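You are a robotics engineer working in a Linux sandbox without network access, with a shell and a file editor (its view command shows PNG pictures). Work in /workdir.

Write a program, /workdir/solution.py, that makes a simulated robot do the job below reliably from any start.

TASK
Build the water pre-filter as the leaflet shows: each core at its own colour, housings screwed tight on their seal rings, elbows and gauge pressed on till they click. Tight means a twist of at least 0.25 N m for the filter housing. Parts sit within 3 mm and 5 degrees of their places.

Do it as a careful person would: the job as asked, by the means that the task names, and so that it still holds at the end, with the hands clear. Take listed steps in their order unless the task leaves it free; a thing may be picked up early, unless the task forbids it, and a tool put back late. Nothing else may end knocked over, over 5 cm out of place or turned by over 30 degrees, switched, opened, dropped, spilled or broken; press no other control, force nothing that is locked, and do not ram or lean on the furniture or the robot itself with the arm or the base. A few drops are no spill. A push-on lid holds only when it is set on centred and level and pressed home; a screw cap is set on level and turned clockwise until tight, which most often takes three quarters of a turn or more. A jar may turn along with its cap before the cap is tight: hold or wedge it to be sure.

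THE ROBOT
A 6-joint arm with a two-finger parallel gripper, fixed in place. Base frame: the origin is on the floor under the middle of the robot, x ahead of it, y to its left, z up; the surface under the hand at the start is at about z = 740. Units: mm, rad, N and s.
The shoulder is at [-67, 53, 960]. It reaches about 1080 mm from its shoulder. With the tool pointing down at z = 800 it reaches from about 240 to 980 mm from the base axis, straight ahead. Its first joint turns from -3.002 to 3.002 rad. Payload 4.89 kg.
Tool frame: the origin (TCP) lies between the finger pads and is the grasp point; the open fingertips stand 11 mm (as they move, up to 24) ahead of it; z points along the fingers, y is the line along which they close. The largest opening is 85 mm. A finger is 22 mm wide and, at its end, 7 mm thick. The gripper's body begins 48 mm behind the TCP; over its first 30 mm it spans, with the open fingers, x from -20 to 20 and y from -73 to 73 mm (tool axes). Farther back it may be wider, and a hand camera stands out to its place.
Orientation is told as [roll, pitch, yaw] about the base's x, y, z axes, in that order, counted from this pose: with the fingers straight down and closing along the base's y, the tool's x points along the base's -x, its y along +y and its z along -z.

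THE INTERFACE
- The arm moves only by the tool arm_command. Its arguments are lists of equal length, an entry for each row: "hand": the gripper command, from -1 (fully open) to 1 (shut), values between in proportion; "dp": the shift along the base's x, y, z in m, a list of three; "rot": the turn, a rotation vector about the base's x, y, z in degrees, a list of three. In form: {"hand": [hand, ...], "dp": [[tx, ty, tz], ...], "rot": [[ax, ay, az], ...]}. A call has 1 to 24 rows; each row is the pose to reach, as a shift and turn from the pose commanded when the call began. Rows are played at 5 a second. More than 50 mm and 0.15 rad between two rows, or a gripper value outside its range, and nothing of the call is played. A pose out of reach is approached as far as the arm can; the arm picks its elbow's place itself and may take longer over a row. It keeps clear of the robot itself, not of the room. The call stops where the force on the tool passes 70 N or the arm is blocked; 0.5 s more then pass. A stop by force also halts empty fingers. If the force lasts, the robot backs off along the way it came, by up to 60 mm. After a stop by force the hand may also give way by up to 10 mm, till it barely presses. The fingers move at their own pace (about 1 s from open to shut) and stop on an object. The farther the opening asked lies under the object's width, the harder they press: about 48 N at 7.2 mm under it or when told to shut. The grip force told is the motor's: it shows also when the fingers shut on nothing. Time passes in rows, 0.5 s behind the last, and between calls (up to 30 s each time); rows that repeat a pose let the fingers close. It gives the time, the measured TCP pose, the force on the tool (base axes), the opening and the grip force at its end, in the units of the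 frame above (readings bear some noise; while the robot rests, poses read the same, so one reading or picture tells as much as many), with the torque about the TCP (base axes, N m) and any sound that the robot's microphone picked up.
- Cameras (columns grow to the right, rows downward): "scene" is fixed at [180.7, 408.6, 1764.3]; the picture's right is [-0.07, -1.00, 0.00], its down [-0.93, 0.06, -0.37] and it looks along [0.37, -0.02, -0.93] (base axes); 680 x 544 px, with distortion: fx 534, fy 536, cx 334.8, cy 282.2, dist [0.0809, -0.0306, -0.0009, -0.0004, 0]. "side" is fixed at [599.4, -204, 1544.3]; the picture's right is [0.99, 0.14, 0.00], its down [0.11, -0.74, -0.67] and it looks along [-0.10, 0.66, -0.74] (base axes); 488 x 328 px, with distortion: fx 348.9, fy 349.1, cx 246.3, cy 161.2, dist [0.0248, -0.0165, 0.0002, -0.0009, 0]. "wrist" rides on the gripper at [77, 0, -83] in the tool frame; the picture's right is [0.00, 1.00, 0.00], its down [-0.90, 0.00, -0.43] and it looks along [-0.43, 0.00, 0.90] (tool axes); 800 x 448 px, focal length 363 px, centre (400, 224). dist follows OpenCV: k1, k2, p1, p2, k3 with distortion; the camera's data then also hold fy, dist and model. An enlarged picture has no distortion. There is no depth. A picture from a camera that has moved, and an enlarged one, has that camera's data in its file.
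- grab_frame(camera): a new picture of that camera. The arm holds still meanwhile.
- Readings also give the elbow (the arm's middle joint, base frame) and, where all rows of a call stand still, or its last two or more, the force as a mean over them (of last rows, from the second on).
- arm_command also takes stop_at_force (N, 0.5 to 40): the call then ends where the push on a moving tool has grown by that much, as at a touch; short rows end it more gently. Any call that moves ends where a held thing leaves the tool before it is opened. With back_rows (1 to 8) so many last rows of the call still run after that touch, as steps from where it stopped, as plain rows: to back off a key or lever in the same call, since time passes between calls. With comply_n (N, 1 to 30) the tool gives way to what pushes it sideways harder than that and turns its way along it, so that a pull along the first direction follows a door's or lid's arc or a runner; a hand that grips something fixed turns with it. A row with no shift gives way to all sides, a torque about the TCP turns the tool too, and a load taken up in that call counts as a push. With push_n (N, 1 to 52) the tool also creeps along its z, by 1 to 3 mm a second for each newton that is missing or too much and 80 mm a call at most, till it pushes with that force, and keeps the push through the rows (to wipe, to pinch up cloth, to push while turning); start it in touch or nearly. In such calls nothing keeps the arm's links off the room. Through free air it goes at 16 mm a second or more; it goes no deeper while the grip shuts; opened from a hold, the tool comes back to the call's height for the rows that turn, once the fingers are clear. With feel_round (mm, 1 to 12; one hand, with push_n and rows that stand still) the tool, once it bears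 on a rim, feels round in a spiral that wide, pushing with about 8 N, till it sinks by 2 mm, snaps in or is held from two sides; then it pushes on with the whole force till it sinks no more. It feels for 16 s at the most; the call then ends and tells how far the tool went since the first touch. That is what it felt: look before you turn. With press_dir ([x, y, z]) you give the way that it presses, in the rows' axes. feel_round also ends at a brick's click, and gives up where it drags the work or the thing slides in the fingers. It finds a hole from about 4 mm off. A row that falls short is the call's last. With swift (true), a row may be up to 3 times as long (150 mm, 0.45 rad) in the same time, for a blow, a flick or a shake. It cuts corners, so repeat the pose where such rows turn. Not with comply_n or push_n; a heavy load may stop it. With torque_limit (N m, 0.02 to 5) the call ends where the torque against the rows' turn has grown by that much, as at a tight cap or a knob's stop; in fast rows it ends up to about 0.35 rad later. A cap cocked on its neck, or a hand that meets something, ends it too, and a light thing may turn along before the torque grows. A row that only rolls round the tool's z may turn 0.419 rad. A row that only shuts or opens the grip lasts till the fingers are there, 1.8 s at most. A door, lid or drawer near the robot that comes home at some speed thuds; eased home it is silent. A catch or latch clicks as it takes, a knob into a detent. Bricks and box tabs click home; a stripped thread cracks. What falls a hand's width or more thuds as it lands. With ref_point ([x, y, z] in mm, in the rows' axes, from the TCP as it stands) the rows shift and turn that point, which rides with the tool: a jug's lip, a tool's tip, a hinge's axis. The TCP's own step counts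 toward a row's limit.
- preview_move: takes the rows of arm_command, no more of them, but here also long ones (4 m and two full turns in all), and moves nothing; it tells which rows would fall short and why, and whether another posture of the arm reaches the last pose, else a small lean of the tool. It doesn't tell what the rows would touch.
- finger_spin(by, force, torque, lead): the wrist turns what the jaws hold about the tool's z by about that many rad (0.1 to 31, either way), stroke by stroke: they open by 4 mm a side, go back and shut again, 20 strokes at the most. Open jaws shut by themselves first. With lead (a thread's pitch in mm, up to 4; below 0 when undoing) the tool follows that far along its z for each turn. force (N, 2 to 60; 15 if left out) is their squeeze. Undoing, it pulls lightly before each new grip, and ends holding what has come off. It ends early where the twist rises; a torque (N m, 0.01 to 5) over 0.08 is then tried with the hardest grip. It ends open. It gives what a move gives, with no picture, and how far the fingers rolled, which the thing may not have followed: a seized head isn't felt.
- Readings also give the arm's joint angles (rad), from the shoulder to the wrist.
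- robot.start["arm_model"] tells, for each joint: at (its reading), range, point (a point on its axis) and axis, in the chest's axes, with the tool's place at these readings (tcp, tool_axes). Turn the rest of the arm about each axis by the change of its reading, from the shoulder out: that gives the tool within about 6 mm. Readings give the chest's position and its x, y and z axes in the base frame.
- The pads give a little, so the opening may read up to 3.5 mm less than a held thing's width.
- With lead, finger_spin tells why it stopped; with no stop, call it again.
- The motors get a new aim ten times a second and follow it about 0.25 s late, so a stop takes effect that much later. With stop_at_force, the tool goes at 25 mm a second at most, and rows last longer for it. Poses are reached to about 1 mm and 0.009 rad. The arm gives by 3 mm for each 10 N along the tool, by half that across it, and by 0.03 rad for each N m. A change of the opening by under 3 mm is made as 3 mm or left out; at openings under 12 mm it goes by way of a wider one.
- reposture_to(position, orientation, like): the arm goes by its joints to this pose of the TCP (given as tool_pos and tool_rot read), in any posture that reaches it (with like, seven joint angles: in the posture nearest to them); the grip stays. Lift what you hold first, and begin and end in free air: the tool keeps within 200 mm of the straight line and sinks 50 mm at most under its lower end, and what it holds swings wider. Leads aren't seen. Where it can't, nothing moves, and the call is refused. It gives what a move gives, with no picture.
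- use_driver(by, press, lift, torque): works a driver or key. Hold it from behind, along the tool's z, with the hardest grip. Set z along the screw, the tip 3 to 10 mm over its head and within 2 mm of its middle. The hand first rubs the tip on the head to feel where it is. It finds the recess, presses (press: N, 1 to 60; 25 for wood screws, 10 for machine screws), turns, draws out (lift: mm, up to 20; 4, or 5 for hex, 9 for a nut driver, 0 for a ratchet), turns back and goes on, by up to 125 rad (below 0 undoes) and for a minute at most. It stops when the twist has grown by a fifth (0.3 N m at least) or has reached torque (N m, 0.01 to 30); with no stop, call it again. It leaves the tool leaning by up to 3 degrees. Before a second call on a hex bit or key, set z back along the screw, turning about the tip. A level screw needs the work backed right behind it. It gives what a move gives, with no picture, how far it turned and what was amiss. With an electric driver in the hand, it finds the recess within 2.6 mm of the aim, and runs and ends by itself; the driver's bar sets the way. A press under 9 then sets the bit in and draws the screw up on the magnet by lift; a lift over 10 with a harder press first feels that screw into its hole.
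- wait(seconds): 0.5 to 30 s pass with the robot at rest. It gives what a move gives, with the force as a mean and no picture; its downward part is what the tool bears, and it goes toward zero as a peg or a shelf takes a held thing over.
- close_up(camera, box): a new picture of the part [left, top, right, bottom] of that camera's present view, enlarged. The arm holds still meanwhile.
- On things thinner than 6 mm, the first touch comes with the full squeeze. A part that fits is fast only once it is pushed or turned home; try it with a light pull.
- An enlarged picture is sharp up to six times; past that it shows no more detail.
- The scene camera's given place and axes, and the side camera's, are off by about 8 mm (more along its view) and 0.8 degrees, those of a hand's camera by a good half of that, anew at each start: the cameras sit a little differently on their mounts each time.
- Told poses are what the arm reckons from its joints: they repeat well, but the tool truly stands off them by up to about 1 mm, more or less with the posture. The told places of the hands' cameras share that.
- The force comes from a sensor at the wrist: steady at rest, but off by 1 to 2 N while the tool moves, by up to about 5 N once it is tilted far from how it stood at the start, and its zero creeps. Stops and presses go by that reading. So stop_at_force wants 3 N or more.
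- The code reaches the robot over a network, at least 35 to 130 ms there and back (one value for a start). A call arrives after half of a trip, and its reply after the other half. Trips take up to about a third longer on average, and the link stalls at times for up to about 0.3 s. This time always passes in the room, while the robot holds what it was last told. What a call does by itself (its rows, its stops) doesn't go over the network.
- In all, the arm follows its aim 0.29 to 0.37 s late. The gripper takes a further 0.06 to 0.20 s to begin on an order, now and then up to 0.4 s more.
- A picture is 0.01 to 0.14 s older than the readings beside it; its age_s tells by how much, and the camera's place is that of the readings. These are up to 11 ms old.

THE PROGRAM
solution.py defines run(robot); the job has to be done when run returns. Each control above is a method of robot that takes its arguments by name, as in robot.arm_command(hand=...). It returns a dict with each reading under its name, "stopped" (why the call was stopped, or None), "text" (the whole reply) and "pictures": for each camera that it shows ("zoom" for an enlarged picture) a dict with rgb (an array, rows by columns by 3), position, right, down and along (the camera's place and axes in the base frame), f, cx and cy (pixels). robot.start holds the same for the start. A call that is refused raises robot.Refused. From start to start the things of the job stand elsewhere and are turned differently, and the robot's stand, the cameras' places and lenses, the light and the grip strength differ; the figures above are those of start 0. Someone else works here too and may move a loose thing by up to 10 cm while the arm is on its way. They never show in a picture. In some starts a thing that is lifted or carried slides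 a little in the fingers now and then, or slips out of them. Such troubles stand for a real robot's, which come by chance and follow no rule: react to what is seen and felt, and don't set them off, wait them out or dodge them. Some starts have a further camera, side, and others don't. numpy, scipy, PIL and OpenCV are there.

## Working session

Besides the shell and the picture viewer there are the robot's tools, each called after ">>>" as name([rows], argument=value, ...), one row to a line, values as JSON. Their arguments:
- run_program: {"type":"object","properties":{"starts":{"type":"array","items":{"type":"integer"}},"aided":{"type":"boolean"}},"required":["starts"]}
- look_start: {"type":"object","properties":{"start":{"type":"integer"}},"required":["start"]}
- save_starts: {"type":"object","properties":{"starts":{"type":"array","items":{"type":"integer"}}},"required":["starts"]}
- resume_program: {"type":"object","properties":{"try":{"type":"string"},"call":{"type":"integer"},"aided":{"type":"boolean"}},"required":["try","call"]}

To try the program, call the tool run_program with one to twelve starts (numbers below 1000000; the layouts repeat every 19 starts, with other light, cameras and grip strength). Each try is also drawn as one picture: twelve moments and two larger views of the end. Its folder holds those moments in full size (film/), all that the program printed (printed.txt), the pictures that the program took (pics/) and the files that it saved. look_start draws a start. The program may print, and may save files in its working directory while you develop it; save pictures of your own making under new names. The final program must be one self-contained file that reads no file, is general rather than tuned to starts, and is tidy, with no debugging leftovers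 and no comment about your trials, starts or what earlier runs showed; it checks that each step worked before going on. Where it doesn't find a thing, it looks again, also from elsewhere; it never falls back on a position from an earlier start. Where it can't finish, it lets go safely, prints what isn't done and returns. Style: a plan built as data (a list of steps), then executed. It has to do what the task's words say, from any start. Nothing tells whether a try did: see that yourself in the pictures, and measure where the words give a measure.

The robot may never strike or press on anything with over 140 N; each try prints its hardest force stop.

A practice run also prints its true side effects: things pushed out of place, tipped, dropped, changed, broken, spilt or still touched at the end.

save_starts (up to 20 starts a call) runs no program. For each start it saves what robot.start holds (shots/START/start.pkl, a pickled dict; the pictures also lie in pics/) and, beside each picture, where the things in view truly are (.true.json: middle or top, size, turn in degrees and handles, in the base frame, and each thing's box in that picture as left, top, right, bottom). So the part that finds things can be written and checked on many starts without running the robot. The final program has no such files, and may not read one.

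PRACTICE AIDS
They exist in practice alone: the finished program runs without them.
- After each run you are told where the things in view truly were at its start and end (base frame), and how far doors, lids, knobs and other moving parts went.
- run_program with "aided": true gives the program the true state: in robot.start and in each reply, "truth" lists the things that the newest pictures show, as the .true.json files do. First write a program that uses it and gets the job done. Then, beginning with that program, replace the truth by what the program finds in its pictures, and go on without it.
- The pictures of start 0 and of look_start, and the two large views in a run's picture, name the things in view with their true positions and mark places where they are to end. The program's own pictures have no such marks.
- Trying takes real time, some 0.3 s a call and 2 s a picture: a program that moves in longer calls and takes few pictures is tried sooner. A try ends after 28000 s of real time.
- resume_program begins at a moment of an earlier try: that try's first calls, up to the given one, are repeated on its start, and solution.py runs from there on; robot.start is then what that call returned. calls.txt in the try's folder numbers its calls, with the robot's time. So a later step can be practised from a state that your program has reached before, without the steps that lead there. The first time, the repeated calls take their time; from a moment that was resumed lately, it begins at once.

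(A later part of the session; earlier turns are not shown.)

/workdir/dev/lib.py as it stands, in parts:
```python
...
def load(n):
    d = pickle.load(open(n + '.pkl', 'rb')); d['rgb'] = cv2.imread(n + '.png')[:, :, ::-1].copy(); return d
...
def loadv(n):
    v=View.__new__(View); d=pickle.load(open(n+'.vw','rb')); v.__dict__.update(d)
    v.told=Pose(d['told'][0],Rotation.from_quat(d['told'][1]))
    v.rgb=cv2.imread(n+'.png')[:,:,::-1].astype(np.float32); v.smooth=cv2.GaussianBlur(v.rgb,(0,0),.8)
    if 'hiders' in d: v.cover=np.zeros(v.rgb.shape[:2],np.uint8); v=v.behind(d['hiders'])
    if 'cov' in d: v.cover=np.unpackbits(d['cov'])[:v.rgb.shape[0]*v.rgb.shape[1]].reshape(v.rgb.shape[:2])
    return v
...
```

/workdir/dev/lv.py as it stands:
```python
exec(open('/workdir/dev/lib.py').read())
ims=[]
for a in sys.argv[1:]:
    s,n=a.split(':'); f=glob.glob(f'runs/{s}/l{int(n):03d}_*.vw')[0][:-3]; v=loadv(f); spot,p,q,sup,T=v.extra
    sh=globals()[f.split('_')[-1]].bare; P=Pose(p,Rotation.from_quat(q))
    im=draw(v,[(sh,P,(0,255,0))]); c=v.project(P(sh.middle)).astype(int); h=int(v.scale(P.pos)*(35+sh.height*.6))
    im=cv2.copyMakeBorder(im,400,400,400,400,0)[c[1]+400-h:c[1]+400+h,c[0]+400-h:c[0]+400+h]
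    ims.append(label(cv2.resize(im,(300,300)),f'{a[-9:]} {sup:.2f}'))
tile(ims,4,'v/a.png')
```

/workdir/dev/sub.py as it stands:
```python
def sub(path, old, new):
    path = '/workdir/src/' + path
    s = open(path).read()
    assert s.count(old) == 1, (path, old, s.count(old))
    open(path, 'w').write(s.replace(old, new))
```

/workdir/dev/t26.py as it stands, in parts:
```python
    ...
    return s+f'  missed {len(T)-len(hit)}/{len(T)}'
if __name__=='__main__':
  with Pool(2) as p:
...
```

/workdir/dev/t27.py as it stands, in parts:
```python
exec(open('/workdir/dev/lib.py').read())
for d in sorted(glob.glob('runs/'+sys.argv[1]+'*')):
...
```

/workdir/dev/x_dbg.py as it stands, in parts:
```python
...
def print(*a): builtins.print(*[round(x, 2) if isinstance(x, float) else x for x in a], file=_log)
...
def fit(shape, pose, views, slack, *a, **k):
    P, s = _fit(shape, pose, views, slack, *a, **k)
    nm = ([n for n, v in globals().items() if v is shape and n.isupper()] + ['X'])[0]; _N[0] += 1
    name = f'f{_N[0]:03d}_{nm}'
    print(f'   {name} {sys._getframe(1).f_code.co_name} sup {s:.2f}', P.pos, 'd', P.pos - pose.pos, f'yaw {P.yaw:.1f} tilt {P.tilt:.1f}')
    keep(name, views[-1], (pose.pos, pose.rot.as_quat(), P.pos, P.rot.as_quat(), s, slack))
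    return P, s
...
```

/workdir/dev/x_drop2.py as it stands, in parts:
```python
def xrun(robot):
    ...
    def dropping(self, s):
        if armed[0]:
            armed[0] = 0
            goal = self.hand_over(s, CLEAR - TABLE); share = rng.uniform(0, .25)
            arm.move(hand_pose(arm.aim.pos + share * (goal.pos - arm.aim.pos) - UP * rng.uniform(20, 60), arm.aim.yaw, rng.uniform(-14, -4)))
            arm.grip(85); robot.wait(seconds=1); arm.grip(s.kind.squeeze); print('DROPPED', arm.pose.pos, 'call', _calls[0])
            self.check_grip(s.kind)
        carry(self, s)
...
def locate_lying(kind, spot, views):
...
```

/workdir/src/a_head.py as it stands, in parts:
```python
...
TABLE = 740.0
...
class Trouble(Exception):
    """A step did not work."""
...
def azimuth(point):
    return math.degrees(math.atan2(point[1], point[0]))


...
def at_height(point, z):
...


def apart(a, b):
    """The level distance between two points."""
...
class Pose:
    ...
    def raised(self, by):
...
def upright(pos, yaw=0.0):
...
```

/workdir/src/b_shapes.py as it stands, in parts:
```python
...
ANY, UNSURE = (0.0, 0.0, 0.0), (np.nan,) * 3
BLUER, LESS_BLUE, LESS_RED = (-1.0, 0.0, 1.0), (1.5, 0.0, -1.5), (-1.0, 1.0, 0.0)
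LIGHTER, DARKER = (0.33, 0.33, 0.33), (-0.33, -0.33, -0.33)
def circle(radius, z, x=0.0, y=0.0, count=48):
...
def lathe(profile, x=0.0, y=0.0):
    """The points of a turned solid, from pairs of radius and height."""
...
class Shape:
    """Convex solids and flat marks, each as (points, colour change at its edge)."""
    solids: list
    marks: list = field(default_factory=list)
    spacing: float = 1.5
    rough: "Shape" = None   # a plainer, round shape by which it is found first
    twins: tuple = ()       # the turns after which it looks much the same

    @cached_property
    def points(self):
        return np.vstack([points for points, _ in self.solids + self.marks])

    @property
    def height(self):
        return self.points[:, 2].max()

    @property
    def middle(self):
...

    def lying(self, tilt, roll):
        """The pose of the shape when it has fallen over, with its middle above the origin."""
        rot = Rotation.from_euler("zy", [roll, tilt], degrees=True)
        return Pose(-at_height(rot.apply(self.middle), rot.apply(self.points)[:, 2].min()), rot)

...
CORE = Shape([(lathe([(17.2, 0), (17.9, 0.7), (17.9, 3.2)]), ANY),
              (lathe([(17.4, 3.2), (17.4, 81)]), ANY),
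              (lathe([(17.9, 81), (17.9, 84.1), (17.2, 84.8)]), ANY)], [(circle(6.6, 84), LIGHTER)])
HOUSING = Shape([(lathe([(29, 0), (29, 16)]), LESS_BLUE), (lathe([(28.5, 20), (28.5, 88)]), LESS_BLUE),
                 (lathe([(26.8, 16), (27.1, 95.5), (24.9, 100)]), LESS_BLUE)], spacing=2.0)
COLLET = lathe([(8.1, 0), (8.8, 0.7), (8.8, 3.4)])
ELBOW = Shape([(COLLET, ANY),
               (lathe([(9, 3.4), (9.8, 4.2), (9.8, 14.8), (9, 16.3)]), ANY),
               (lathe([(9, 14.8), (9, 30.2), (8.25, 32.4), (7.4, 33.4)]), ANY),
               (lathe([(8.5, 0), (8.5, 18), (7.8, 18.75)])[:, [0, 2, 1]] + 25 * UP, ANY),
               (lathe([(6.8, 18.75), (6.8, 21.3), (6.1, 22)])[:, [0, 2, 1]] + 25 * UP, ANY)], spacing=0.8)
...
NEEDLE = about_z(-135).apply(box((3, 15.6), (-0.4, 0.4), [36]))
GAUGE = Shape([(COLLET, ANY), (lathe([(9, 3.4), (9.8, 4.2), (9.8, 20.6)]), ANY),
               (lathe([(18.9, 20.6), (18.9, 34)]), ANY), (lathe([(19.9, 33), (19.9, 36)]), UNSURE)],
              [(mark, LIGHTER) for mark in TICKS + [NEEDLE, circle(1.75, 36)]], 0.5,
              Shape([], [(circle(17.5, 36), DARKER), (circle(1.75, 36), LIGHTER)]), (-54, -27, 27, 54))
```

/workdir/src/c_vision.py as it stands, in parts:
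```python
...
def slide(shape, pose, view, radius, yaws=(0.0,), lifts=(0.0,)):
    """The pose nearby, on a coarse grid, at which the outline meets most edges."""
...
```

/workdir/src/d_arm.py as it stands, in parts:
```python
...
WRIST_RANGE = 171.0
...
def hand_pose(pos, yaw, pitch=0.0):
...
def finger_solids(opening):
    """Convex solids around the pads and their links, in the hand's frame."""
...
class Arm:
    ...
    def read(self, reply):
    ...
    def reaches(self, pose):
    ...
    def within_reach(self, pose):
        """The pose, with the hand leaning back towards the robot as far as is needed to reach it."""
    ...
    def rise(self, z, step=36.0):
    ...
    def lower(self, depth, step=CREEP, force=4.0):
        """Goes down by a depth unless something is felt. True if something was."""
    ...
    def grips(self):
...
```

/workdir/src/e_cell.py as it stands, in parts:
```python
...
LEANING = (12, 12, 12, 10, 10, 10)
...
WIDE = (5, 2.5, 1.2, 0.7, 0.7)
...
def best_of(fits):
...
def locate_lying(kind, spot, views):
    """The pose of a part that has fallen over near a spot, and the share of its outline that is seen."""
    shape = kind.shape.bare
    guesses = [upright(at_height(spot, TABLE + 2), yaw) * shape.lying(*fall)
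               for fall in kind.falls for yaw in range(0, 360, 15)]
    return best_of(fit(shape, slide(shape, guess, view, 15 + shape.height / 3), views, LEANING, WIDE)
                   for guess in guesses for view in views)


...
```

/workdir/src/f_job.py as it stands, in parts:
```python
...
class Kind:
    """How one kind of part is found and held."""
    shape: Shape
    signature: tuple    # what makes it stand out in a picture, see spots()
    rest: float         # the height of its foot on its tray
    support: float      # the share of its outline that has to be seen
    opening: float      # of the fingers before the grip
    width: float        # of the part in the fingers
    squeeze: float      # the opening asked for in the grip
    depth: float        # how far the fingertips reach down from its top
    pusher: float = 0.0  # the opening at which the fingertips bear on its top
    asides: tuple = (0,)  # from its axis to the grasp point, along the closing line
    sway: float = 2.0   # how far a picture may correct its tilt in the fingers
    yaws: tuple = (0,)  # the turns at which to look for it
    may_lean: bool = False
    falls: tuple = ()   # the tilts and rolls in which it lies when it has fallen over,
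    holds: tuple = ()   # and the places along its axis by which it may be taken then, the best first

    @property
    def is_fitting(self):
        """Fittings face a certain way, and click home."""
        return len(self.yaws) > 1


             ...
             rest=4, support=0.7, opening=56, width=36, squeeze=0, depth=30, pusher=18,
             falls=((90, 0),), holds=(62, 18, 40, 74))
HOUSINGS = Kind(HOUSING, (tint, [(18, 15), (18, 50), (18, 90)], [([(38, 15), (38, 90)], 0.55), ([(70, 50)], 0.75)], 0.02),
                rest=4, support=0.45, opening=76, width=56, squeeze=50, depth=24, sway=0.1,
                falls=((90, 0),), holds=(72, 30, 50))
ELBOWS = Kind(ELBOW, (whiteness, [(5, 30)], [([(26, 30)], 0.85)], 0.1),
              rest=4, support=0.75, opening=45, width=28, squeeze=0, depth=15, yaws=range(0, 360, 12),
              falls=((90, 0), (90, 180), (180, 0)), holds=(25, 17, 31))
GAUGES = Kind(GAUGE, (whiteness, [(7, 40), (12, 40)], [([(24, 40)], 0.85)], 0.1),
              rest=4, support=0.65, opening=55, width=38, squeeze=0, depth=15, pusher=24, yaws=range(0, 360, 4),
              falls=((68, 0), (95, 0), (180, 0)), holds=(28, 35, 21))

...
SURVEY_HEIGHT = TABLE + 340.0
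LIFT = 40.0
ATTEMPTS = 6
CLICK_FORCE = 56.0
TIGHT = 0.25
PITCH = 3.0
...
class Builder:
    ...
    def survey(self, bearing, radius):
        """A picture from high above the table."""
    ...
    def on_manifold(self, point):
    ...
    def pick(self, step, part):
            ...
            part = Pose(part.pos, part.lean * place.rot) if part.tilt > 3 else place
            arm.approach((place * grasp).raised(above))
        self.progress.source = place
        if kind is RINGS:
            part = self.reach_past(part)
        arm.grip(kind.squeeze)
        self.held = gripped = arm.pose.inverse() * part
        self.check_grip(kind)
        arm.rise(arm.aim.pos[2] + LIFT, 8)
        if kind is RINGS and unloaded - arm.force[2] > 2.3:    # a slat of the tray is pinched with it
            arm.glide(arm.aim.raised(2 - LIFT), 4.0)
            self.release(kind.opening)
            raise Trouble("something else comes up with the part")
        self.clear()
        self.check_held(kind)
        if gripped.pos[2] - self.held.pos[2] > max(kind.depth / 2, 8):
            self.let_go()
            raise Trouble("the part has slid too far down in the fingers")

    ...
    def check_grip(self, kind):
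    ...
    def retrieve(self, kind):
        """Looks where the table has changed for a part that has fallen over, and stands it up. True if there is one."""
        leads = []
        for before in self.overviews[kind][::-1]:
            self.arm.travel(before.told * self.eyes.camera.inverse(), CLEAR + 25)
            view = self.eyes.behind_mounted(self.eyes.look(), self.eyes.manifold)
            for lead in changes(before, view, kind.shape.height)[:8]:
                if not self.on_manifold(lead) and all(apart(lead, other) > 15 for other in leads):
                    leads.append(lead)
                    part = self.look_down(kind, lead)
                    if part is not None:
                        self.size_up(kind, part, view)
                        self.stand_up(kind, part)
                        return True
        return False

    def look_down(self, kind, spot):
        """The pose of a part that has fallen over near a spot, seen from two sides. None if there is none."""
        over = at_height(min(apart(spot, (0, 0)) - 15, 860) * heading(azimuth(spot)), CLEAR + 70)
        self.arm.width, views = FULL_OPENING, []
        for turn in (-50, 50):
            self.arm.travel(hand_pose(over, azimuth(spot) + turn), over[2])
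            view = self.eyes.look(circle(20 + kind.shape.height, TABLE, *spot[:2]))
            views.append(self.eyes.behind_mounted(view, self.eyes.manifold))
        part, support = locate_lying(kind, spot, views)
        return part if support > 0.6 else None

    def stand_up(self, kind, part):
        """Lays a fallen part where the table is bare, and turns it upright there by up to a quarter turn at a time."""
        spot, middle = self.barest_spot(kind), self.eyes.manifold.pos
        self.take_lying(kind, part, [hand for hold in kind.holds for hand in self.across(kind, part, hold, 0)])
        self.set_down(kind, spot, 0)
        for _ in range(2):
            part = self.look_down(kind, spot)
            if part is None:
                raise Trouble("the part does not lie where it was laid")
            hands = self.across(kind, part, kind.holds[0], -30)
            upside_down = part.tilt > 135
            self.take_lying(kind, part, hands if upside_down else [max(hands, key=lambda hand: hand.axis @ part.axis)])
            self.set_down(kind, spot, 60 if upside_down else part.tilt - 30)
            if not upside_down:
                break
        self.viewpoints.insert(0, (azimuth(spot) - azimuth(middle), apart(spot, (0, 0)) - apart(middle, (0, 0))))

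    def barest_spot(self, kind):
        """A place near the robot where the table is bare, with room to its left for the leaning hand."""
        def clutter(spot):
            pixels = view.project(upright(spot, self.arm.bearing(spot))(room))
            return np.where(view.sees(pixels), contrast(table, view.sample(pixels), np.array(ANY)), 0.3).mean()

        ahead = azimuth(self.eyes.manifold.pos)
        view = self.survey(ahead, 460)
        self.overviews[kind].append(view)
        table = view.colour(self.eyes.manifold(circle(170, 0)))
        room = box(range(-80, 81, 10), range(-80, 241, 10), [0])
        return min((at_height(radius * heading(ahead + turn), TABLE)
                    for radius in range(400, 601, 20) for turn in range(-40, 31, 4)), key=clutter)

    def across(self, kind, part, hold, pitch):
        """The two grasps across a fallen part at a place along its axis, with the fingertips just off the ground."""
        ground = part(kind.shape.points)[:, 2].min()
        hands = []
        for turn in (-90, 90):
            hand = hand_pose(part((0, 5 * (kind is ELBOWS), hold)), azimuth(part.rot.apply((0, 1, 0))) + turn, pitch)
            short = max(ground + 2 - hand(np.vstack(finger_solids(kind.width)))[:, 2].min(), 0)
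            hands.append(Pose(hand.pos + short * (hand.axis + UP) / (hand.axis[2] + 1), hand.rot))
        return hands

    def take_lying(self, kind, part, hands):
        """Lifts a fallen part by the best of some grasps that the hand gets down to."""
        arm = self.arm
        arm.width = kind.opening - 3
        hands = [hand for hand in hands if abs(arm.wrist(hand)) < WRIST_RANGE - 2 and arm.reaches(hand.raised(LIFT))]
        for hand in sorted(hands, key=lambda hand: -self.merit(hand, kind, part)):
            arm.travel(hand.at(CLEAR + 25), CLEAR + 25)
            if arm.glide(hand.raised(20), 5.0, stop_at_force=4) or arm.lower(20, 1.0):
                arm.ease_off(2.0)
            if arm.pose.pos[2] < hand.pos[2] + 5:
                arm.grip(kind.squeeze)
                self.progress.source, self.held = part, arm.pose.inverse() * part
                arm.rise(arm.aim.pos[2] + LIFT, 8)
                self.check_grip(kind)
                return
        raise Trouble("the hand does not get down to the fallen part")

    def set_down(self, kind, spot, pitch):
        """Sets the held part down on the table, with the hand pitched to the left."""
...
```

```bash
cd /workdir; cat > dev/df.py <<'EOF'
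import sys,glob,re
for d in sorted(glob.glob('/workdir/runs/'+sys.argv[1]+'*')):
    for blk in open(d+'/log.txt').read().split('\n== ')[1:]:
        if 'FAILED' not in blk and len(sys.argv)<3: continue
        if len(sys.argv)>2 and blk.count('TROUBLE')<2: continue
        if len(sys.argv)>2 and 'FAILED' in blk: continue
        print('##',d[-7:],blk.split('\n')[0]); seen=set(); out=[]
        for l in blk.split('\n'):
            l=re.sub(r'\s+',' ',l)
            if l.startswith(' true'): l=' T'+l[l.index('[') :].replace('.0','')
            elif l.startswith(' lying'):
                if float(l.split()[3])<.5: continue
                l=' '+' '.join(l.split()[1:-1]).replace('. ',' ').replace('sup ','')
            elif l.startswith('!!'): l=' !'+l[13:].split("',")[0][4:44]+l[-4:]
            else: continue
            if l not in seen: seen.add(l); out.append(l)
        print(' |'.join(out[:9]))
EOF
python dev/df.py 044; python dev/df.py 044 x; grep -h "  lying" runs/044*/log.txt | awk '{split($2,a,"_"); printf "%s %.1f\n", a[2], $4}' | sort | uniq -c | awk '{printf "%s %s:%s  ", $2,$3,$1}'
```

```text
## start13 elbow at OUT t 1295.8 call 622
 T[687, 378, 757] 90 | l190_ELBOW 0.68 [978 683 753.] az 6 tilt 173 | !hand does not get down to the fallen par 666 | l211_ELBOW 0.51 [367 686 760.] az -93 tilt 160 | l212_ELBOW 0.55 [536 560 763.] az 151 tilt 85 | l218_ELBOW 0.65 [687 372 759.] az 37 tilt 174 | !part is not in the fingers 741 | T[688, 378, 757] 90 | l238_ELBOW 0.61 [368 694 756.] az 90 tilt 170
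## start14 elbow at OUT t 1753.3 call 772
 T[931, 448, 754] 92 | l200_ELBOW 0.97 [931 442 756.] az 168 tilt 92 | !hand does not get down to the fallen par 838 | l235_ELBOW 0.52 [719 728 756.] az 58 tilt 170 | l238_ELBOW 0.98 [932 442 754.] az 168 tilt 91 | !hand does not get down to the fallen par 907 | l273_ELBOW 0.52 [682 764 760.] az 140 tilt 177 | l277_ELBOW 0.53 [725 715 756.] az 143 tilt 82 | l284_ELBOW 0.98 [931 442 755.] az 168 tilt 92
## start14 pressure gauge t 2305.2 call 1077
 !part is not in the fingers1095 | T[791, 516, 755] 67 | l386_GAUGE 0.53 [795 517 752.] az -154 tilt 52 | !part was not found1141 | l431_GAUGE 0.53 [795 518 751.] az -151 tilt 53 | !part was not found1186 | l476_GAUGE 0.53 [794 516 756.] az -162 tilt 63 | l478_GAUGE 0.51 [849 604 755.] az 128 tilt 91 | !part was not found1227
## _start2 housing over the black core t 1230.0 call 567
 T[801, 613, 769] 90 | l137_HOUSING 0.77 [801 612 767.] az 134 tilt 91 | !hand does not get down to the fallen par 607 | l148_HOUSING 0.78 [801 612 768.] az 134 tilt 91 | !hand does not get down to the fallen par 652 | l160_HOUSING 0.77 [801 612 768.] az 134 tilt 91 | !hand does not get down to the fallen par 700 | l175_HOUSING 0.80 [801 612 767.] az 135 tilt 91 | !hand does not get down to the fallen par 753
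## _start5 black core t 565.7 call 280
 !part is not in the fingers 301 | T[384, 944, 761] 90 | l082_CORE 0.77 [386 943 760.] az 134 tilt 90 | !hand does not get down to the fallen par 330 | l089_CORE 0.80 [386 943 760.] az -46 tilt 90 | !hand does not get down to the fallen par 362 | l098_CORE 0.74 [386 942 761.] az -46 tilt 89 | !hand does not get down to the fallen par 399
## _start5 elbow at OUT t 1656.5 call 779
 T[822, 518, 761] 180 | !part was not found 858 | l226_ELBOW 0.60 [ 742 1018 742.] az 163 tilt 176 | !part was not found 952 | !part was not found1032 | !part was not found1100
## _start9 elbow at OUT t 1570.5 call 729
 !part is no longer where it was 743 | !part is no longer where it was 758 | T[686, 210, 761] 180 | l188_ELBOW 0.51 [520 712 763.] az 9 tilt 172 | l191_ELBOW 0.55 [682 215 762.] az 30 tilt 173 | l192_ELBOW 0.65 [679 612 762.] az 64 tilt 164 | !hand does not get down to the fallen par 854 | !part is no longer where it was 899
## _start9 pressure gauge t 1868.3 call 901
 !part is not in the fingers 920 | T[681, 317, 762] 180 | l264_GAUGE 0.52 [681 315 763.] az 76 tilt 173 | !part was not found 956 | l279_GAUGE 0.64 [681 316 760.] az 93 tilt 174 | l281_GAUGE 0.74 [273 292 755.] az 99 tilt 171 | !arm did not reach [268. 294. 980.]: it f1023 | !arm did not reach [ 268. 295. 1080.]: it1033
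## start13 black core t 340.5 call 183
 !part is not in the fingers 202 | T[350, 884, 766] 83 | l102_CORE 0.97 [349 883 765.] az 38 tilt 83 | !hand does not get down to the fallen par 228 | l111_CORE 0.97 [349 884 765.] az -142 tilt 97 | l113_CORE 0.96 [468 284 757.] az 105 tilt 90
## _start2 pressure gauge t 2104.6 call 991
 !part is not in the fingers1010 | T[789, 336, 762] 180 | l294_GAUGE 0.58 [787 334 758.] az 31 tilt 172 | !part was not found1047 | l308_GAUGE 0.65 [787 333 762.] az 67 tilt 173 | l310_GAUGE 0.70 [303 422 757.] az 126 tilt 173 | l311_GAUGE 0.76 [303 413 756.] az -47 tilt 90
## _start5 pressure gauge t 2411.4 call 1102
 !part is not in the fingers1121 | T[746, 511, 762] 90 | !part was not found1158 | l341_GAUGE 0.78 [748 510 759.] az 101 tilt 88 | l343_GAUGE 0.78 [362 368 755.] az 126 tilt 89
## _start9 housing over the orange core t 1015.2 call 468
 !part is no longer where it was 481 | !part is not in the fingers 503
## _start9 elbow at IN t 1385.8 call 635
 !part is not in the fingers 654 | !hand met something on its way down 668 | !hand met something on its way down 682
CORE 0.4:5  CORE 0.7:1  CORE 0.8:3  CORE 0.9:8  CORE 1.0:12  ELBOW 0.0:3  ELBOW 0.1:2  ELBOW 0.2:6  ELBOW 0.3:18  ELBOW 0.4:19  ELBOW 0.5:19  ELBOW 0.6:8  ELBOW 0.7:4  ELBOW 0.9:4  ELBOW 1.0:5  GAUGE 0.2:1  GAUGE 0.3:12  GAUGE 0.4:5  GAUGE 0.5:6  GAUGE 0.6:2  GAUGE 0.7:5  GAUGE 0.8:5  HOUSING 0.1:2  HOUSING 0.2:6  HOUSING 0.3:8  HOUSING 0.4:1  HOUSING 0.6:2  HOUSING 0.7:2  HOUSING 0.8:6  
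```

```bash
cd /workdir; sed -i 's/cv2.resize(im,(300,300))/cv2.resize(im,(260,260))/' dev/lv.py; python dev/lv.py 044_start13:218 044_start13:190 044_start14:386 044_start9:191 044_start9:264 044_start9:281 044_start2:294 044_start9:192; awk '/^== pressure/,0' runs/044_start9/log.txt | grep -A6 "l281" | cut -c1-260; grep -B3 "l281" runs/044_start9/log.txt | cut -c1-100
```

```text
  lying l281_GAUGE sup 0.74 [273. 292. 755.] az 99 tilt 171 10s
  # 1019 stopped in row 20: the force on the tool changed by as much as was ask heard None [268.1, 294.7, 763.0] F [-0.7, 0.3, 0.8] op 52.4
!! TROUBLE ('the arm did not reach [268. 294. 980.]: it fell short',) call 1023
  # 1029 stopped in row 20: the force on the tool changed by as much as was ask heard None [268.2, 295.3, 765.4] F [-0.7, 0.1, 0.7] op 35.2
  release foot 33.84 F [-1.  -0.2 -0.3]
!! TROUBLE ('the arm did not reach [ 268.  295. 1080.]: it fell short',) call 1033
FAILED pressure gauge the arm did not reach [ 268.  295. 1080.]: it fell short
  bare 280 [269.97 295.15 740.  ]
  # 1005 stopped in row 14: the force on the tool changed by as much as was ask heard None [270.0, 2
  release foot 35.24 F [-0.8  0.  -0.8]
  lying l281_GAUGE sup 0.74 [273. 292. 755.] az 99 tilt 171 10s
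```

View /workdir/v/a.png

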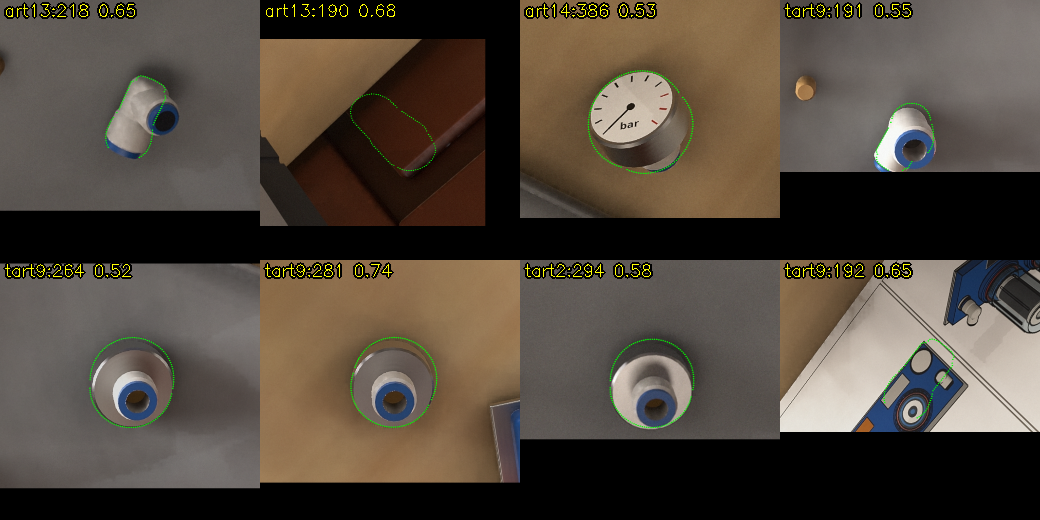

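```bash
cd /workdir; cat > dev/t28.py <<'EOF'
exec(open('/workdir/dev/lib.py').read())
from multiprocessing import Pool
EL=Shape([(p,ANY) for p,_ in ELBOW.solids[1:4]],[(COLLET,LESS_BLUE),(ELBOW.solids[4][0],LESS_BLUE)],1.0)
GA=Shape([(p,ANY) for p,_ in GAUGE.solids[1:]],[(COLLET,LESS_BLUE),(circle(17.5,36),DARKER)],1.0)
GB=Shape([(p,ANY) for p,_ in GAUGE.solids[1:]],[(COLLET,LESS_BLUE)],1.0)
def one(f):
    vs=[loadv(f),loadv(f.replace('/l','/m'))]; spot,p,q,sup,T=vs[0].extra; k=f.split('_')[-1]
    T=[t for t in T or [] if k.lower() in t['name'] and t.get('tilt',0)>20 and apart(t['centre'],spot)<40]
    out=f'{f[14:]} old {sup:.2f}'
    for sh,falls in ([(EL,((90,0),(90,180),(180,0),(90,-90),(90,90)))] if k=='ELBOW' else [(GA,GAUGES.falls),(GB,GAUGES.falls)]):
        kind=replace(ELBOWS,shape=sh,falls=falls); sh.__dict__['bare']=sh
        P,s=locate_lying(kind,spot,vs); out+=f' | {s:.2f} tilt {P.tilt:.0f} z {P(sh.middle)[2]:.0f}'
        if T: out+=f" d {apart(P(sh.middle),T[0]['centre']):.0f}"
    return out+(f" TRUE {T[0]['tilt']}" if T else '')
if __name__=='__main__':
  F=[]; seen=set()
  for f in sorted(glob.glob('runs/044*/l*_[EG]*.vw')):
    d=pickle.load(open(f,'rb'))['extra']; key=(f[:17],f[-6:],tuple(np.round(d[0][:2]/25)))
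    if d[3]>.47 and key not in seen: seen.add(key); F.append(f[:-3])
  with Pool(2) as p: print('\n'.join(p.map(one,F)))
EOF
time python dev/t28.py
```

```text
1/l224_ELBOW old 0.95 | 0.81 tilt 91 z 754 d 5 TRUE 92
1/l226_ELBOW old 0.93 | 0.80 tilt 90 z 751 d 5 TRUE 92
1/l266_ELBOW old 0.96 | 0.86 tilt 90 z 751 d 4 TRUE 92
1/l320_GAUGE old 0.71 | 0.74 tilt 67 z 757 d 1 | 0.68 tilt 67 z 757 d 1 TRUE 67
1/l322_GAUGE old 0.65 | 0.69 tilt 67 z 756 d 0 | 0.60 tilt 67 z 756 d 0 TRUE 67
13/l190_ELBOW old 0.68 | 0.50 tilt 92 z 749
13/l211_ELBOW old 0.51 | 0.42 tilt 92 z 737
13/l212_ELBOW old 0.55 | 0.49 tilt 109 z 759
13/l218_ELBOW old 0.65 | 0.81 tilt 89 z 752 d 3 TRUE 90
13/l238_ELBOW old 0.61 | 0.39 tilt 100 z 756
13/l259_ELBOW old 0.58 | 0.49 tilt 109 z 754
13/l265_ELBOW old 0.52 | 0.35 tilt 96 z 766
13/l267_ELBOW old 0.54 | 0.50 tilt 109 z 758
13/l273_ELBOW old 0.55 | 0.52 tilt 109 z 760
13/l318_GAUGE old 0.80 | 0.61 tilt 92 z 761 d 2 | 0.75 tilt 92 z 761 d 2 TRUE 94
13/l320_GAUGE old 0.77 | 0.64 tilt 90 z 756 d 1 | 0.70 tilt 90 z 757 d 2 TRUE 90
14/l200_ELBOW old 0.97 | 0.75 tilt 93 z 756 d 6 TRUE 92
14/l235_ELBOW old 0.52 | 0.41 tilt 170 z 760
14/l238_ELBOW old 0.98 | 0.77 tilt 93 z 754 d 6 TRUE 92
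14/l273_ELBOW old 0.52 | 0.45 tilt 78 z 760
14/l277_ELBOW old 0.53 | 0.38 tilt 172 z 757
14/l323_ELBOW old 0.62 | 0.42 tilt 88 z 770
14/l386_GAUGE old 0.53 | 0.68 tilt 68 z 757 d 1 | 0.45 tilt 176 z 763 d 1 TRUE 67
14/l476_GAUGE old 0.53 | 0.71 tilt 68 z 756 d 2 | 0.54 tilt 68 z 755 d 2 TRUE 67
14/l478_GAUGE old 0.51 | 0.39 tilt 96 z 770 | 0.39 tilt 91 z 768
2/l238_ELBOW old 0.97 | 0.81 tilt 91 z 754 d 7 TRUE 92
2/l240_ELBOW old 0.95 | 0.79 tilt 90 z 750 d 7 TRUE 92
2/l294_GAUGE old 0.58 | 0.45 tilt 178 z 761 d 2 | 0.74 tilt 179 z 762 d 2 TRUE 180
2/l310_GAUGE old 0.70 | 0.45 tilt 179 z 758 d 2 | 0.65 tilt 179 z 758 d 2 TRUE 180
5/l222_ELBOW old 0.48 | 0.39 tilt 95 z 744
5/l224_ELBOW old 0.49 | 0.37 tilt 82 z 752
5/l226_ELBOW old 0.60 | 0.32 tilt 94 z 753
5/l233_ELBOW old 0.48 | 0.33 tilt 93 z 753
5/l341_GAUGE old 0.78 | 0.57 tilt 92 z 759 d 2 | 0.71 tilt 95 z 758 d 3 TRUE 90
5/l343_GAUGE old 0.78 | 0.64 tilt 90 z 755 d 1 | 0.73 tilt 89 z 756 d 2 TRUE 90
9/l186_ELBOW old 0.49 | 0.37 tilt 173 z 766
9/l188_ELBOW old 0.51 | 0.41 tilt 175 z 765
9/l191_ELBOW old 0.55 | 0.30 tilt 99 z 755 d 8 TRUE 180
9/l192_ELBOW old 0.65 | 0.44 tilt 86 z 762
9/l264_GAUGE old 0.52 | 0.43 tilt 178 z 762 d 0 | 0.67 tilt 179 z 763 d 0 TRUE 180
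9/l281_GAUGE old 0.74 | 0.57 tilt 179 z 758 d 1 | 0.75 tilt 179 z 758 d 1 TRUE 180
real	6m41.446s
user	11m19.282s
sys	0m26.783s
```

```bash
cd /workdir; python - <<'EOF'
exec(open('/workdir/dev/sub.py').read())
s=open('src/b_shapes.py').read()
a=s.index('    @cached_property\n    def bare'); b=s.index('    def lying'); s=s[:a]+s[b:]
s=s.rstrip('\n')+'''

# The ways in which a part lies when it has fallen over: what is seen of it then, its tilt and its roll.
FALLEN_ELBOW = Shape(ELBOW.solids[1:4], [(collet, LESS_BLUE) for collet, _ in ELBOW.solids[::4]], 1.0)
FALLEN_GAUGE = Shape([(points, ANY) for points, _ in GAUGE.solids[1:]], [(COLLET, LESS_BLUE)], 1.0)
CORE_FALLS = [(replace(CORE, marks=[]), 90, 0)]
HOUSING_FALLS = [(HOUSING, 90, 0)]
ELBOW_FALLS = [(FALLEN_ELBOW, *fall) for fall in ((90, 0), (90, 180), (90, 90), (180, 0))]
GAUGE_FALLS = [(replace(FALLEN_GAUGE, marks=FALLEN_GAUGE.marks + [DIAL]), 68, 0),
               (FALLEN_GAUGE, 92, 0), (FALLEN_GAUGE, 180, 0)]

'''
s=s.replace("GAUGE = Shape([(COLLET, ANY), (lathe([(9, 3.4), (9.8, 4.2), (9.8, 20.6)])","DIAL = (circle(17.5, 36), DARKER)\nGAUGE = Shape([(COLLET, ANY), (lathe([(9, 3.4), (9.8, 4.2), (9.8, 20.6)])").replace("Shape([], [(circle(17.5, 36), DARKER), ","Shape([], [DIAL, ")
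open('src/b_shapes.py','w').write(s)
sub('e_cell.py','''    shape = kind.shape.bare
    guesses = [upright(at_height(spot, TABLE + 2), yaw) * shape.lying(*fall)
               for fall in kind.falls for yaw in range(0, 360, 15)]
    return best_of(fit(shape, slide(shape, guess, view, 15 + shape.height / 3), views, LEANING, WIDE)
                   for guess in guesses for view in views)
''','''    guesses = [(shape, upright(at_height(spot, TABLE + 2), yaw) * shape.lying(tilt, roll))
               for shape, tilt, roll in kind.falls for yaw in range(0, 360, 15)]
    return best_of(fit(shape, slide(shape, guess, view, 20 + shape.height / 4), views, LEANING, WIDE)
                   for shape, guess in guesses for view in views)
''')
sub('f_job.py','falls=((90, 0),), holds=(62','falls=CORE_FALLS, holds=(62')
sub('f_job.py','falls=((90, 0),), holds=(72','falls=HOUSING_FALLS, holds=(72')
sub('f_job.py','falls=((90, 0), (90, 180), (180, 0))','falls=ELBOW_FALLS')
sub('f_job.py','falls=((68, 0), (95, 0), (180, 0))','falls=GAUGE_FALLS')
sub('f_job.py','# the tilts and rolls in which it lies when it has fallen over,','# the ways in which it lies when it has fallen over,')
sub('f_job.py','''                if not self.on_manifold(lead) and all(apart(lead, other) > 15 for other in leads):
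''','''                fresh = all(apart(lead, other) > 15 for other in leads)
                if fresh and apart(lead, (0, 0)) < FARTHEST and not self.on_manifold(lead):
''')
sub('f_job.py','circle(20 + kind.shape.height, TABLE,','circle(35 + kind.shape.height, TABLE,')
sub('f_job.py','for radius in range(400, 601, 20)','for radius in range(450, 651, 20)')
sub('f_job.py','view = self.survey(ahead, 460)','view = self.survey(ahead, 490)')
sub('f_job.py','LIFT = 40.0\n','LIFT = 40.0\nFARTHEST = 1060.0\nUPSIDE_DOWN = 135.0\n')
sub('f_job.py','''            upside_down = part.tilt > 135
            self.take_lying(kind, part, hands if upside_down else [max(hands, key=lambda hand: hand.axis @ part.axis)])
            self.set_down(kind, spot, 60 if upside_down else part.tilt - 30)
            if not upside_down:
                break
''','''            if part.tilt < UPSIDE_DOWN:
                self.take_lying(kind, part, hands[:1])
                self.set_down(kind, spot, part.tilt - 30)
                break
            self.take_lying(kind, part, hands)
            self.set_down(kind, spot, 60)
''')
sub('f_job.py','''        hands = []
        for turn in (-90, 90):
            hand = hand_pose(part((0, 5 * (kind is ELBOWS), hold)), azimuth(part.rot.apply((0, 1, 0))) + turn, pitch)
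            short = max(ground + 2 - hand(np.vstack(finger_solids(kind.width)))[:, 2].min(), 0)
''','''        fingers = np.vstack(finger_solids(kind.width) + finger_solids(kind.opening))
        along = azimuth(part.axis if part.tilt < UPSIDE_DOWN else part.rot.apply((1, 0, 0)))
        hands = []
        for yaw in (along + 180, along):
            hand = hand_pose(part((0, 5 * (kind is ELBOWS), hold)), yaw, pitch)
            hand = self.arm.within_reach(hand.raised(LIFT)).raised(-LIFT)
            short = max(ground + 2 - hand(fingers)[:, 2].min(), 0)
''')
sub('f_job.py','''< WRIST_RANGE - 2 and arm.reaches(hand.raised(LIFT))]
        for hand in sorted''','''< WRIST_RANGE - 2 - hand.tilt / 2]
        for hand in sorted''')
sub('f_job.py','''                arm.rise(arm.aim.pos[2] + LIFT, 8)
                self.check_grip(kind)
                return
        raise Trouble("the hand does not get down to the fallen part")''','''                arm.rise(arm.aim.pos[2] + LIFT, 8)
                if arm.grips():
                    return
                break
        raise Trouble("the hand does not get hold of the fallen part")''')
EOF
cat src/b_shapes.py | tail -16; python - <<'EOF'
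exec(open('/workdir/dev/lib.py').read())
print(FALLEN_ELBOW.lying(90,90)((0,22,25)), FALLEN_ELBOW.lying(90,-90)((0,22,25)), FALLEN_ELBOW.lying(180,0).tilt)
EOF
sed -i 's/rng.uniform(20, 60)/rng.uniform(50, 85)/; s/share = rng.uniform(0, .25)/share = rng.uniform(0, .06)/; s/rng.uniform(-14, -4)/rng.uniform(-8, -2)/' dev/x_drop2.py; dev/build.sh dev/x_dbg.py dev/x_drop2.py
```

```text
NEEDLE = about_z(-135).apply(box((3, 15.6), (-0.4, 0.4), [36]))
DIAL = (circle(17.5, 36), DARKER)
GAUGE = Shape([(COLLET, ANY), (lathe([(9, 3.4), (9.8, 4.2), (9.8, 20.6)]), ANY),
               (lathe([(18.9, 20.6), (18.9, 34)]), ANY), (lathe([(19.9, 33), (19.9, 36)]), UNSURE)],
              [(mark, LIGHTER) for mark in TICKS + [NEEDLE, circle(1.75, 36)]], 0.5,
              Shape([], [DIAL, (circle(1.75, 36), LIGHTER)]), (-54, -27, 27, 54))

# The ways in which a part lies when it has fallen over: what is seen of it then, its tilt and its roll.
FALLEN_ELBOW = Shape(ELBOW.solids[1:4], [(collet, LESS_BLUE) for collet, _ in ELBOW.solids[::4]], 1.0)
FALLEN_GAUGE = Shape([(points, ANY) for points, _ in GAUGE.solids[1:]], [(COLLET, LESS_BLUE)], 1.0)
CORE_FALLS = [(replace(CORE, marks=[]), 90, 0)]
HOUSING_FALLS = [(HOUSING, 90, 0)]
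ELBOW_FALLS = [(FALLEN_ELBOW, *fall) for fall in ((90, 0), (90, 180), (90, 90), (180, 0))]
GAUGE_FALLS = [(replace(FALLEN_GAUGE, marks=FALLEN_GAUGE.marks + [DIAL]), 68, 0),
               (FALLEN_GAUGE, 92, 0), (FALLEN_GAUGE, 180, 0)]

[ 8.25  0.   31.8 ] [8.25 0.   0.  ] 180.0
```

>>> run_program(starts=[3,5,6,10,11,14], aided=true)

```text
start 3: the program ran to its end; ended at 2980 s after 1358 calls; force stops 0; side effects: none; picture: runs/045_start3/film.png
truly, at the start (base frame, mm): filter manifold middle [396.0, 450.0, 774.0], turned -113.0 degrees; seal ring middle [77.0, 765.0, 754.0], turned -53.0 degrees; white filter core middle [173.0, 837.0, 786.0], turned -53.0 degrees; seal ring middle [122.0, 705.0, 754.0], turned -53.0 degrees; orange filter core middle [218.0, 776.0, 786.0], turned -53.0 degrees; seal ring middle [166.0, 645.0, 754.0], turned -53.0 degrees; black filter core middle [263.0, 716.0, 786.0], turned -53.0 degrees; filter housing middle [573.0, 382.0, 794.0], turned -45.0 degrees; filter housing middle [679.0, 382.0, 794.0], turned -45.0 degrees; filter housing middle [679.0, 276.0, 794.0], turned -45.0 degrees; elbow fitting middle [576.0, 258.0, 761.0], turned -45.0 degrees; elbow fitting middle [618.0, 215.0, 761.0], turned -45.0 degrees; pressure gauge middle [525.0, 313.0, 762.0], turned -45.0 degrees
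truly, at the end (base frame, mm): filter manifold middle [397.0, 448.0, 774.0], turned -113.0 degrees; seal ring middle [374.0, 368.0, 776.0], turned 159.0 degrees; white filter core middle [439.0, 519.0, 830.0], turned -23.0 degrees; seal ring middle [439.0, 520.0, 776.0], turned 156.0 degrees; orange filter core middle [407.0, 445.0, 830.0], turned -133.0 degrees; seal ring middle [407.0, 445.0, 776.0], turned 158.0 degrees; black filter core middle [375.0, 369.0, 830.0], turned -95.0 degrees; filter housing middle [439.0, 520.0, 829.0], turned -125.0 degrees; filter housing middle [742.0, 419.0, 778.0], turned -64.0 degrees; filter housing middle [407.0, 444.0, 829.0], turned -91.0 degrees; elbow fitting middle [355.0, 311.0, 785.0], turned -114.0 degrees; elbow fitting middle [466.0, 574.0, 785.0], turned -113.0 degrees; pressure gauge middle [418.0, 589.0, 786.0], turned -113.0 degrees; pre-filter leaflet middle [582.0, 791.0, 873.0], turned -46.0 degrees; filter core tray middle [202.0, 762.0, 748.0], turned -54.0 degrees; filter housing tray middle [644.0, 347.0, 748.0], turned -45.0 degrees
FAILED housing over the black core the part was not found

start 5: the program ran to its end; ended at 3034 s after 1339 calls; force stops 0; side effects: none; picture: runs/045_start5/film.png
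truly, at the start (base frame, mm): filter manifold middle [504.0, 611.0, 774.0], turned 51.0 degrees; seal ring middle [159.0, 857.0, 754.0], turned -37.0 degrees; white filter core middle [231.0, 953.0, 786.0], turned -37.0 degrees; seal ring middle [219.0, 812.0, 754.0], turned -37.0 degrees; orange filter core middle [291.0, 908.0, 786.0], turned -37.0 degrees; seal ring middle [280.0, 767.0, 754.0], turned -37.0 degrees; black filter core middle [351.0, 863.0, 786.0], turned -37.0 degrees; filter housing middle [679.0, 488.0, 794.0], turned -45.0 degrees; filter housing middle [785.0, 488.0, 794.0], turned -45.0 degrees; filter housing middle [785.0, 382.0, 794.0], turned -45.0 degrees; elbow fitting middle [682.0, 364.0, 761.0], turned -45.0 degrees; elbow fitting middle [725.0, 321.0, 761.0], turned -45.0 degrees; pressure gauge middle [631.0, 419.0, 762.0], turned -45.0 degrees
truly, at the end (base frame, mm): filter manifold middle [500.0, 610.0, 774.0], turned 51.0 degrees; seal ring middle [544.0, 681.0, 776.0], turned -40.0 degrees; white filter core middle [441.0, 553.0, 830.0], turned -3.0 degrees; seal ring middle [440.0, 553.0, 776.0], turned -44.0 degrees; orange filter core middle [492.0, 617.0, 830.0], turned 33.0 degrees; seal ring middle [492.0, 617.0, 776.0], turned -40.0 degrees; black filter core middle [544.0, 680.0, 830.0], turned 34.0 degrees; filter housing middle [543.0, 680.0, 829.0], turned -31.0 degrees; filter housing middle [440.0, 553.0, 829.0], turned 35.0 degrees; filter housing middle [492.0, 616.0, 829.0], turned 61.0 degrees; elbow fitting middle [578.0, 731.0, 785.0], turned 50.0 degrees; elbow fitting middle [398.0, 508.0, 785.0], turned 52.0 degrees; pressure gauge middle [687.0, 336.0, 762.0], turned 58.0 degrees; filter housing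 tray middle [748.0, 450.0, 748.0], turned -45.0 degrees
FAILED pressure gauge the hand does not get hold of the fallen part

start 6: the program ran to its end; ended at 2636 s after 1179 calls; force stops 0; side effects: none; picture: runs/045_start6/film.png
truly, at the start (base frame, mm): filter manifold middle [529.0, 484.0, 774.0], turned 22.0 degrees; seal ring middle [208.0, 776.0, 754.0], turned -46.0 degrees; white filter core middle [294.0, 859.0, 786.0], turned -46.0 degrees; seal ring middle [260.0, 722.0, 754.0], turned -46.0 degrees; orange filter core middle [346.0, 805.0, 786.0], turned -46.0 degrees; seal ring middle [312.0, 668.0, 754.0], turned -46.0 degrees; black filter core middle [398.0, 752.0, 786.0], turned -46.0 degrees; filter housing middle [714.0, 382.0, 794.0], turned -45.0 degrees; filter housing middle [820.0, 382.0, 794.0], turned -45.0 degrees; filter housing middle [820.0, 276.0, 794.0], turned -45.0 degrees; elbow fitting middle [717.0, 258.0, 761.0], turned -45.0 degrees; elbow fitting middle [760.0, 215.0, 761.0], turned -45.0 degrees; pressure gauge middle [666.0, 313.0, 762.0], turned -45.0 degrees; filter housing tray middle [785.0, 346.0, 748.0], turned -45.0 degrees
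truly, at the end (base frame, mm): filter manifold middle [529.0, 484.0, 774.0], turned 22.0 degrees; seal ring middle [600.0, 524.0, 776.0], turned -74.0 degrees; white filter core middle [449.0, 463.0, 830.0], turned -32.0 degrees; seal ring middle [524.0, 494.0, 776.0], turned -157.0 degrees; orange filter core middle [524.0, 494.0, 830.0], turned 4.0 degrees; seal ring middle [448.0, 464.0, 776.0], turned -69.0 degrees; black filter core middle [600.0, 525.0, 830.0], turned 41.0 degrees; filter housing middle [741.0, 485.0, 780.0], turned -8.0 degrees; filter housing middle [524.0, 494.0, 829.0], turned 58.0 degrees; filter housing middle [448.0, 463.0, 829.0], turned 49.0 degrees; elbow fitting middle [390.0, 445.0, 785.0], turned 21.0 degrees; elbow fitting middle [655.0, 552.0, 785.0], turned 22.0 degrees; pressure gauge middle [414.0, 400.0, 786.0], turned 22.0 degrees; filter housing tray middle [784.0, 346.0, 748.0], turned -45.0 degrees; filter core tray middle [332.0, 792.0, 748.0], turned -46.0 degrees
FAILED housing over the black core the part was not found

start 10: the program ran to its end; ended at 3596 s after 1554 calls; force stops 0; side effects: none; picture: runs/045_start10/film.png
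truly, at the start (base frame, mm): filter manifold middle [475.0, 478.0, 774.0], turned 34.0 degrees; seal ring middle [204.0, 745.0, 754.0], turned -46.0 degrees; white filter core middle [291.0, 828.0, 786.0], turned -46.0 degrees; seal ring middle [256.0, 691.0, 754.0], turned -46.0 degrees; orange filter core middle [342.0, 774.0, 786.0], turned -46.0 degrees; seal ring middle [307.0, 637.0, 754.0], turned -46.0 degrees; black filter core middle [394.0, 719.0, 786.0], turned -46.0 degrees; filter housing middle [714.0, 382.0, 794.0], turned -45.0 degrees; filter housing middle [820.0, 382.0, 794.0], turned -45.0 degrees; filter housing middle [820.0, 276.0, 794.0], turned -45.0 degrees; elbow fitting middle [717.0, 258.0, 761.0], turned -45.0 degrees; elbow fitting middle [760.0, 215.0, 761.0], turned -45.0 degrees; pressure gauge middle [666.0, 313.0, 762.0], turned -45.0 degrees; filter housing tray middle [785.0, 346.0, 748.0], turned -45.0 degrees
truly, at the end (base frame, mm): filter manifold middle [476.0, 479.0, 774.0], turned 34.0 degrees; seal ring middle [470.0, 487.0, 776.0], turned -59.0 degrees; white filter core middle [403.0, 442.0, 830.0], turned 88.0 degrees; seal ring middle [402.0, 441.0, 776.0], turned -58.0 degrees; orange filter core middle [471.0, 488.0, 830.0], turned 14.0 degrees; seal ring middle [538.0, 534.0, 776.0], turned -55.0 degrees; black filter core middle [538.0, 534.0, 830.0], turned 16.0 degrees; filter housing middle [470.0, 488.0, 829.0], turned -12.0 degrees; filter housing middle [879.0, 417.0, 778.0], turned -63.0 degrees; filter housing middle [402.0, 442.0, 829.0], turned 62.0 degrees; elbow fitting middle [349.0, 411.0, 785.0], turned 34.0 degrees; elbow fitting middle [586.0, 572.0, 785.0], turned 35.0 degrees; pressure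 gauge middle [382.0, 372.0, 786.0], turned 34.0 degrees; filter housing tray middle [784.0, 348.0, 748.0], turned -45.0 degrees
FAILED housing over the black core the part was not found

start 11: the program ran to its end; ended at 4236 s after 1716 calls; force stops 0; side effects: none; picture: runs/045_start11/film.png
truly, at the start (base frame, mm): filter manifold middle [509.0, 528.0, 774.0], turned 21.0 degrees; seal ring middle [190.0, 833.0, 754.0], turned -51.0 degrees; white filter core middle [283.0, 909.0, 786.0], turned -51.0 degrees; seal ring middle [238.0, 775.0, 754.0], turned -51.0 degrees; orange filter core middle [331.0, 851.0, 786.0], turned -51.0 degrees; seal ring middle [285.0, 717.0, 754.0], turned -51.0 degrees; black filter core middle [378.0, 793.0, 786.0], turned -51.0 degrees; filter housing middle [714.0, 453.0, 794.0], turned -45.0 degrees; filter housing middle [820.0, 453.0, 794.0], turned -45.0 degrees; filter housing middle [820.0, 346.0, 794.0], turned -45.0 degrees; elbow fitting middle [717.0, 329.0, 761.0], turned -45.0 degrees; elbow fitting middle [760.0, 286.0, 761.0], turned -45.0 degrees; pressure gauge middle [666.0, 383.0, 762.0], turned -45.0 degrees
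truly, at the end (base frame, mm): filter manifold middle [510.0, 528.0, 774.0], turned 20.0 degrees; seal ring middle [506.0, 537.0, 776.0], turned -69.0 degrees; white filter core middle [429.0, 509.0, 830.0], turned 74.0 degrees; seal ring middle [233.0, 774.0, 754.0], turned -56.0 degrees; orange filter core middle [506.0, 538.0, 830.0], turned 39.0 degrees; seal ring middle [429.0, 509.0, 776.0], turned -62.0 degrees; black filter core middle [583.0, 567.0, 830.0], turned 109.0 degrees; filter housing middle [506.0, 538.0, 829.0], turned -15.0 degrees; filter housing middle [583.0, 567.0, 829.0], turned 41.0 degrees; filter housing middle [429.0, 510.0, 829.0], turned -29.0 degrees; elbow fitting middle [370.0, 493.0, 785.0], turned 19.0 degrees; elbow fitting middle [763.0, 301.0, 754.0], turned -171.0 degrees; pressure gauge middle [507.0, 445.0, 758.0], turned -78.0 degrees; filter core tray middle [315.0, 839.0, 748.0], turned -51.0 degrees; pre-filter leaflet middle [749.0, 820.0, 873.0], turned -45.0 degrees
FAILED seal ring at the orange label the hand met something on its way down
FAILED seal ring at the black label the hand met something on its way down
FAILED elbow at OUT the hand does not get hold of the fallen part
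FAILED pressure gauge the part was not found

start 14: the program ran to its end; ended at 3326 s after 1328 calls; force stops 0; side effects: pf elbow1 on the floor; picture: runs/045_start14/film.png
truly, at the start (base frame, mm): filter manifold middle [519.0, 474.0, 774.0], turned -170.0 degrees; seal ring middle [255.0, 721.0, 754.0], turned -29.0 degrees; white filter core middle [312.0, 827.0, 786.0], turned -29.0 degrees; seal ring middle [321.0, 685.0, 754.0], turned -29.0 degrees; orange filter core middle [378.0, 791.0, 786.0], turned -29.0 degrees; seal ring middle [386.0, 649.0, 754.0], turned -29.0 degrees; black filter core middle [444.0, 755.0, 786.0], turned -29.0 degrees; filter housing middle [785.0, 382.0, 794.0], turned -45.0 degrees; filter housing middle [891.0, 382.0, 794.0], turned -45.0 degrees; filter housing middle [891.0, 276.0, 794.0], turned -45.0 degrees; elbow fitting middle [788.0, 258.0, 761.0], turned -45.0 degrees; elbow fitting middle [831.0, 215.0, 761.0], turned -45.0 degrees; pressure gauge middle [737.0, 313.0, 762.0], turned -45.0 degrees
truly, at the end (base frame, mm): filter manifold middle [521.0, 474.0, 774.0], turned -170.0 degrees; seal ring middle [441.0, 449.0, 776.0], turned 102.0 degrees; white filter core middle [603.0, 478.0, 831.0], turned 136.0 degrees; seal ring middle [522.0, 464.0, 776.0], turned -97.0 degrees; orange filter core middle [523.0, 463.0, 830.0], turned 168.0 degrees; seal ring middle [603.0, 477.0, 776.0], turned -85.0 degrees; black filter core middle [442.0, 449.0, 830.0], turned 29.0 degrees; filter housing middle [523.0, 463.0, 829.0], turned 169.0 degrees; filter housing middle [442.0, 449.0, 829.0], turned -149.0 degrees; filter housing middle [604.0, 477.0, 829.0], turned -140.0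 degrees; elbow fitting middle [-346.0, -292.0, 10.0], turned 108.0 degrees; elbow fitting middle [664.0, 483.0, 785.0], turned -170.0 degrees; pressure gauge middle [651.0, 532.0, 786.0], turned -170.0 degrees; pre-filter leaflet middle [820.0, 749.0, 873.0], turned -45.0 degrees; filter housing tray middle [861.0, 344.0, 748.0], turned -45.0 degrees; filter core tray middle [368.0, 773.0, 748.0], turned -29.0 degrees
FAILED elbow at OUT the part was not found
```

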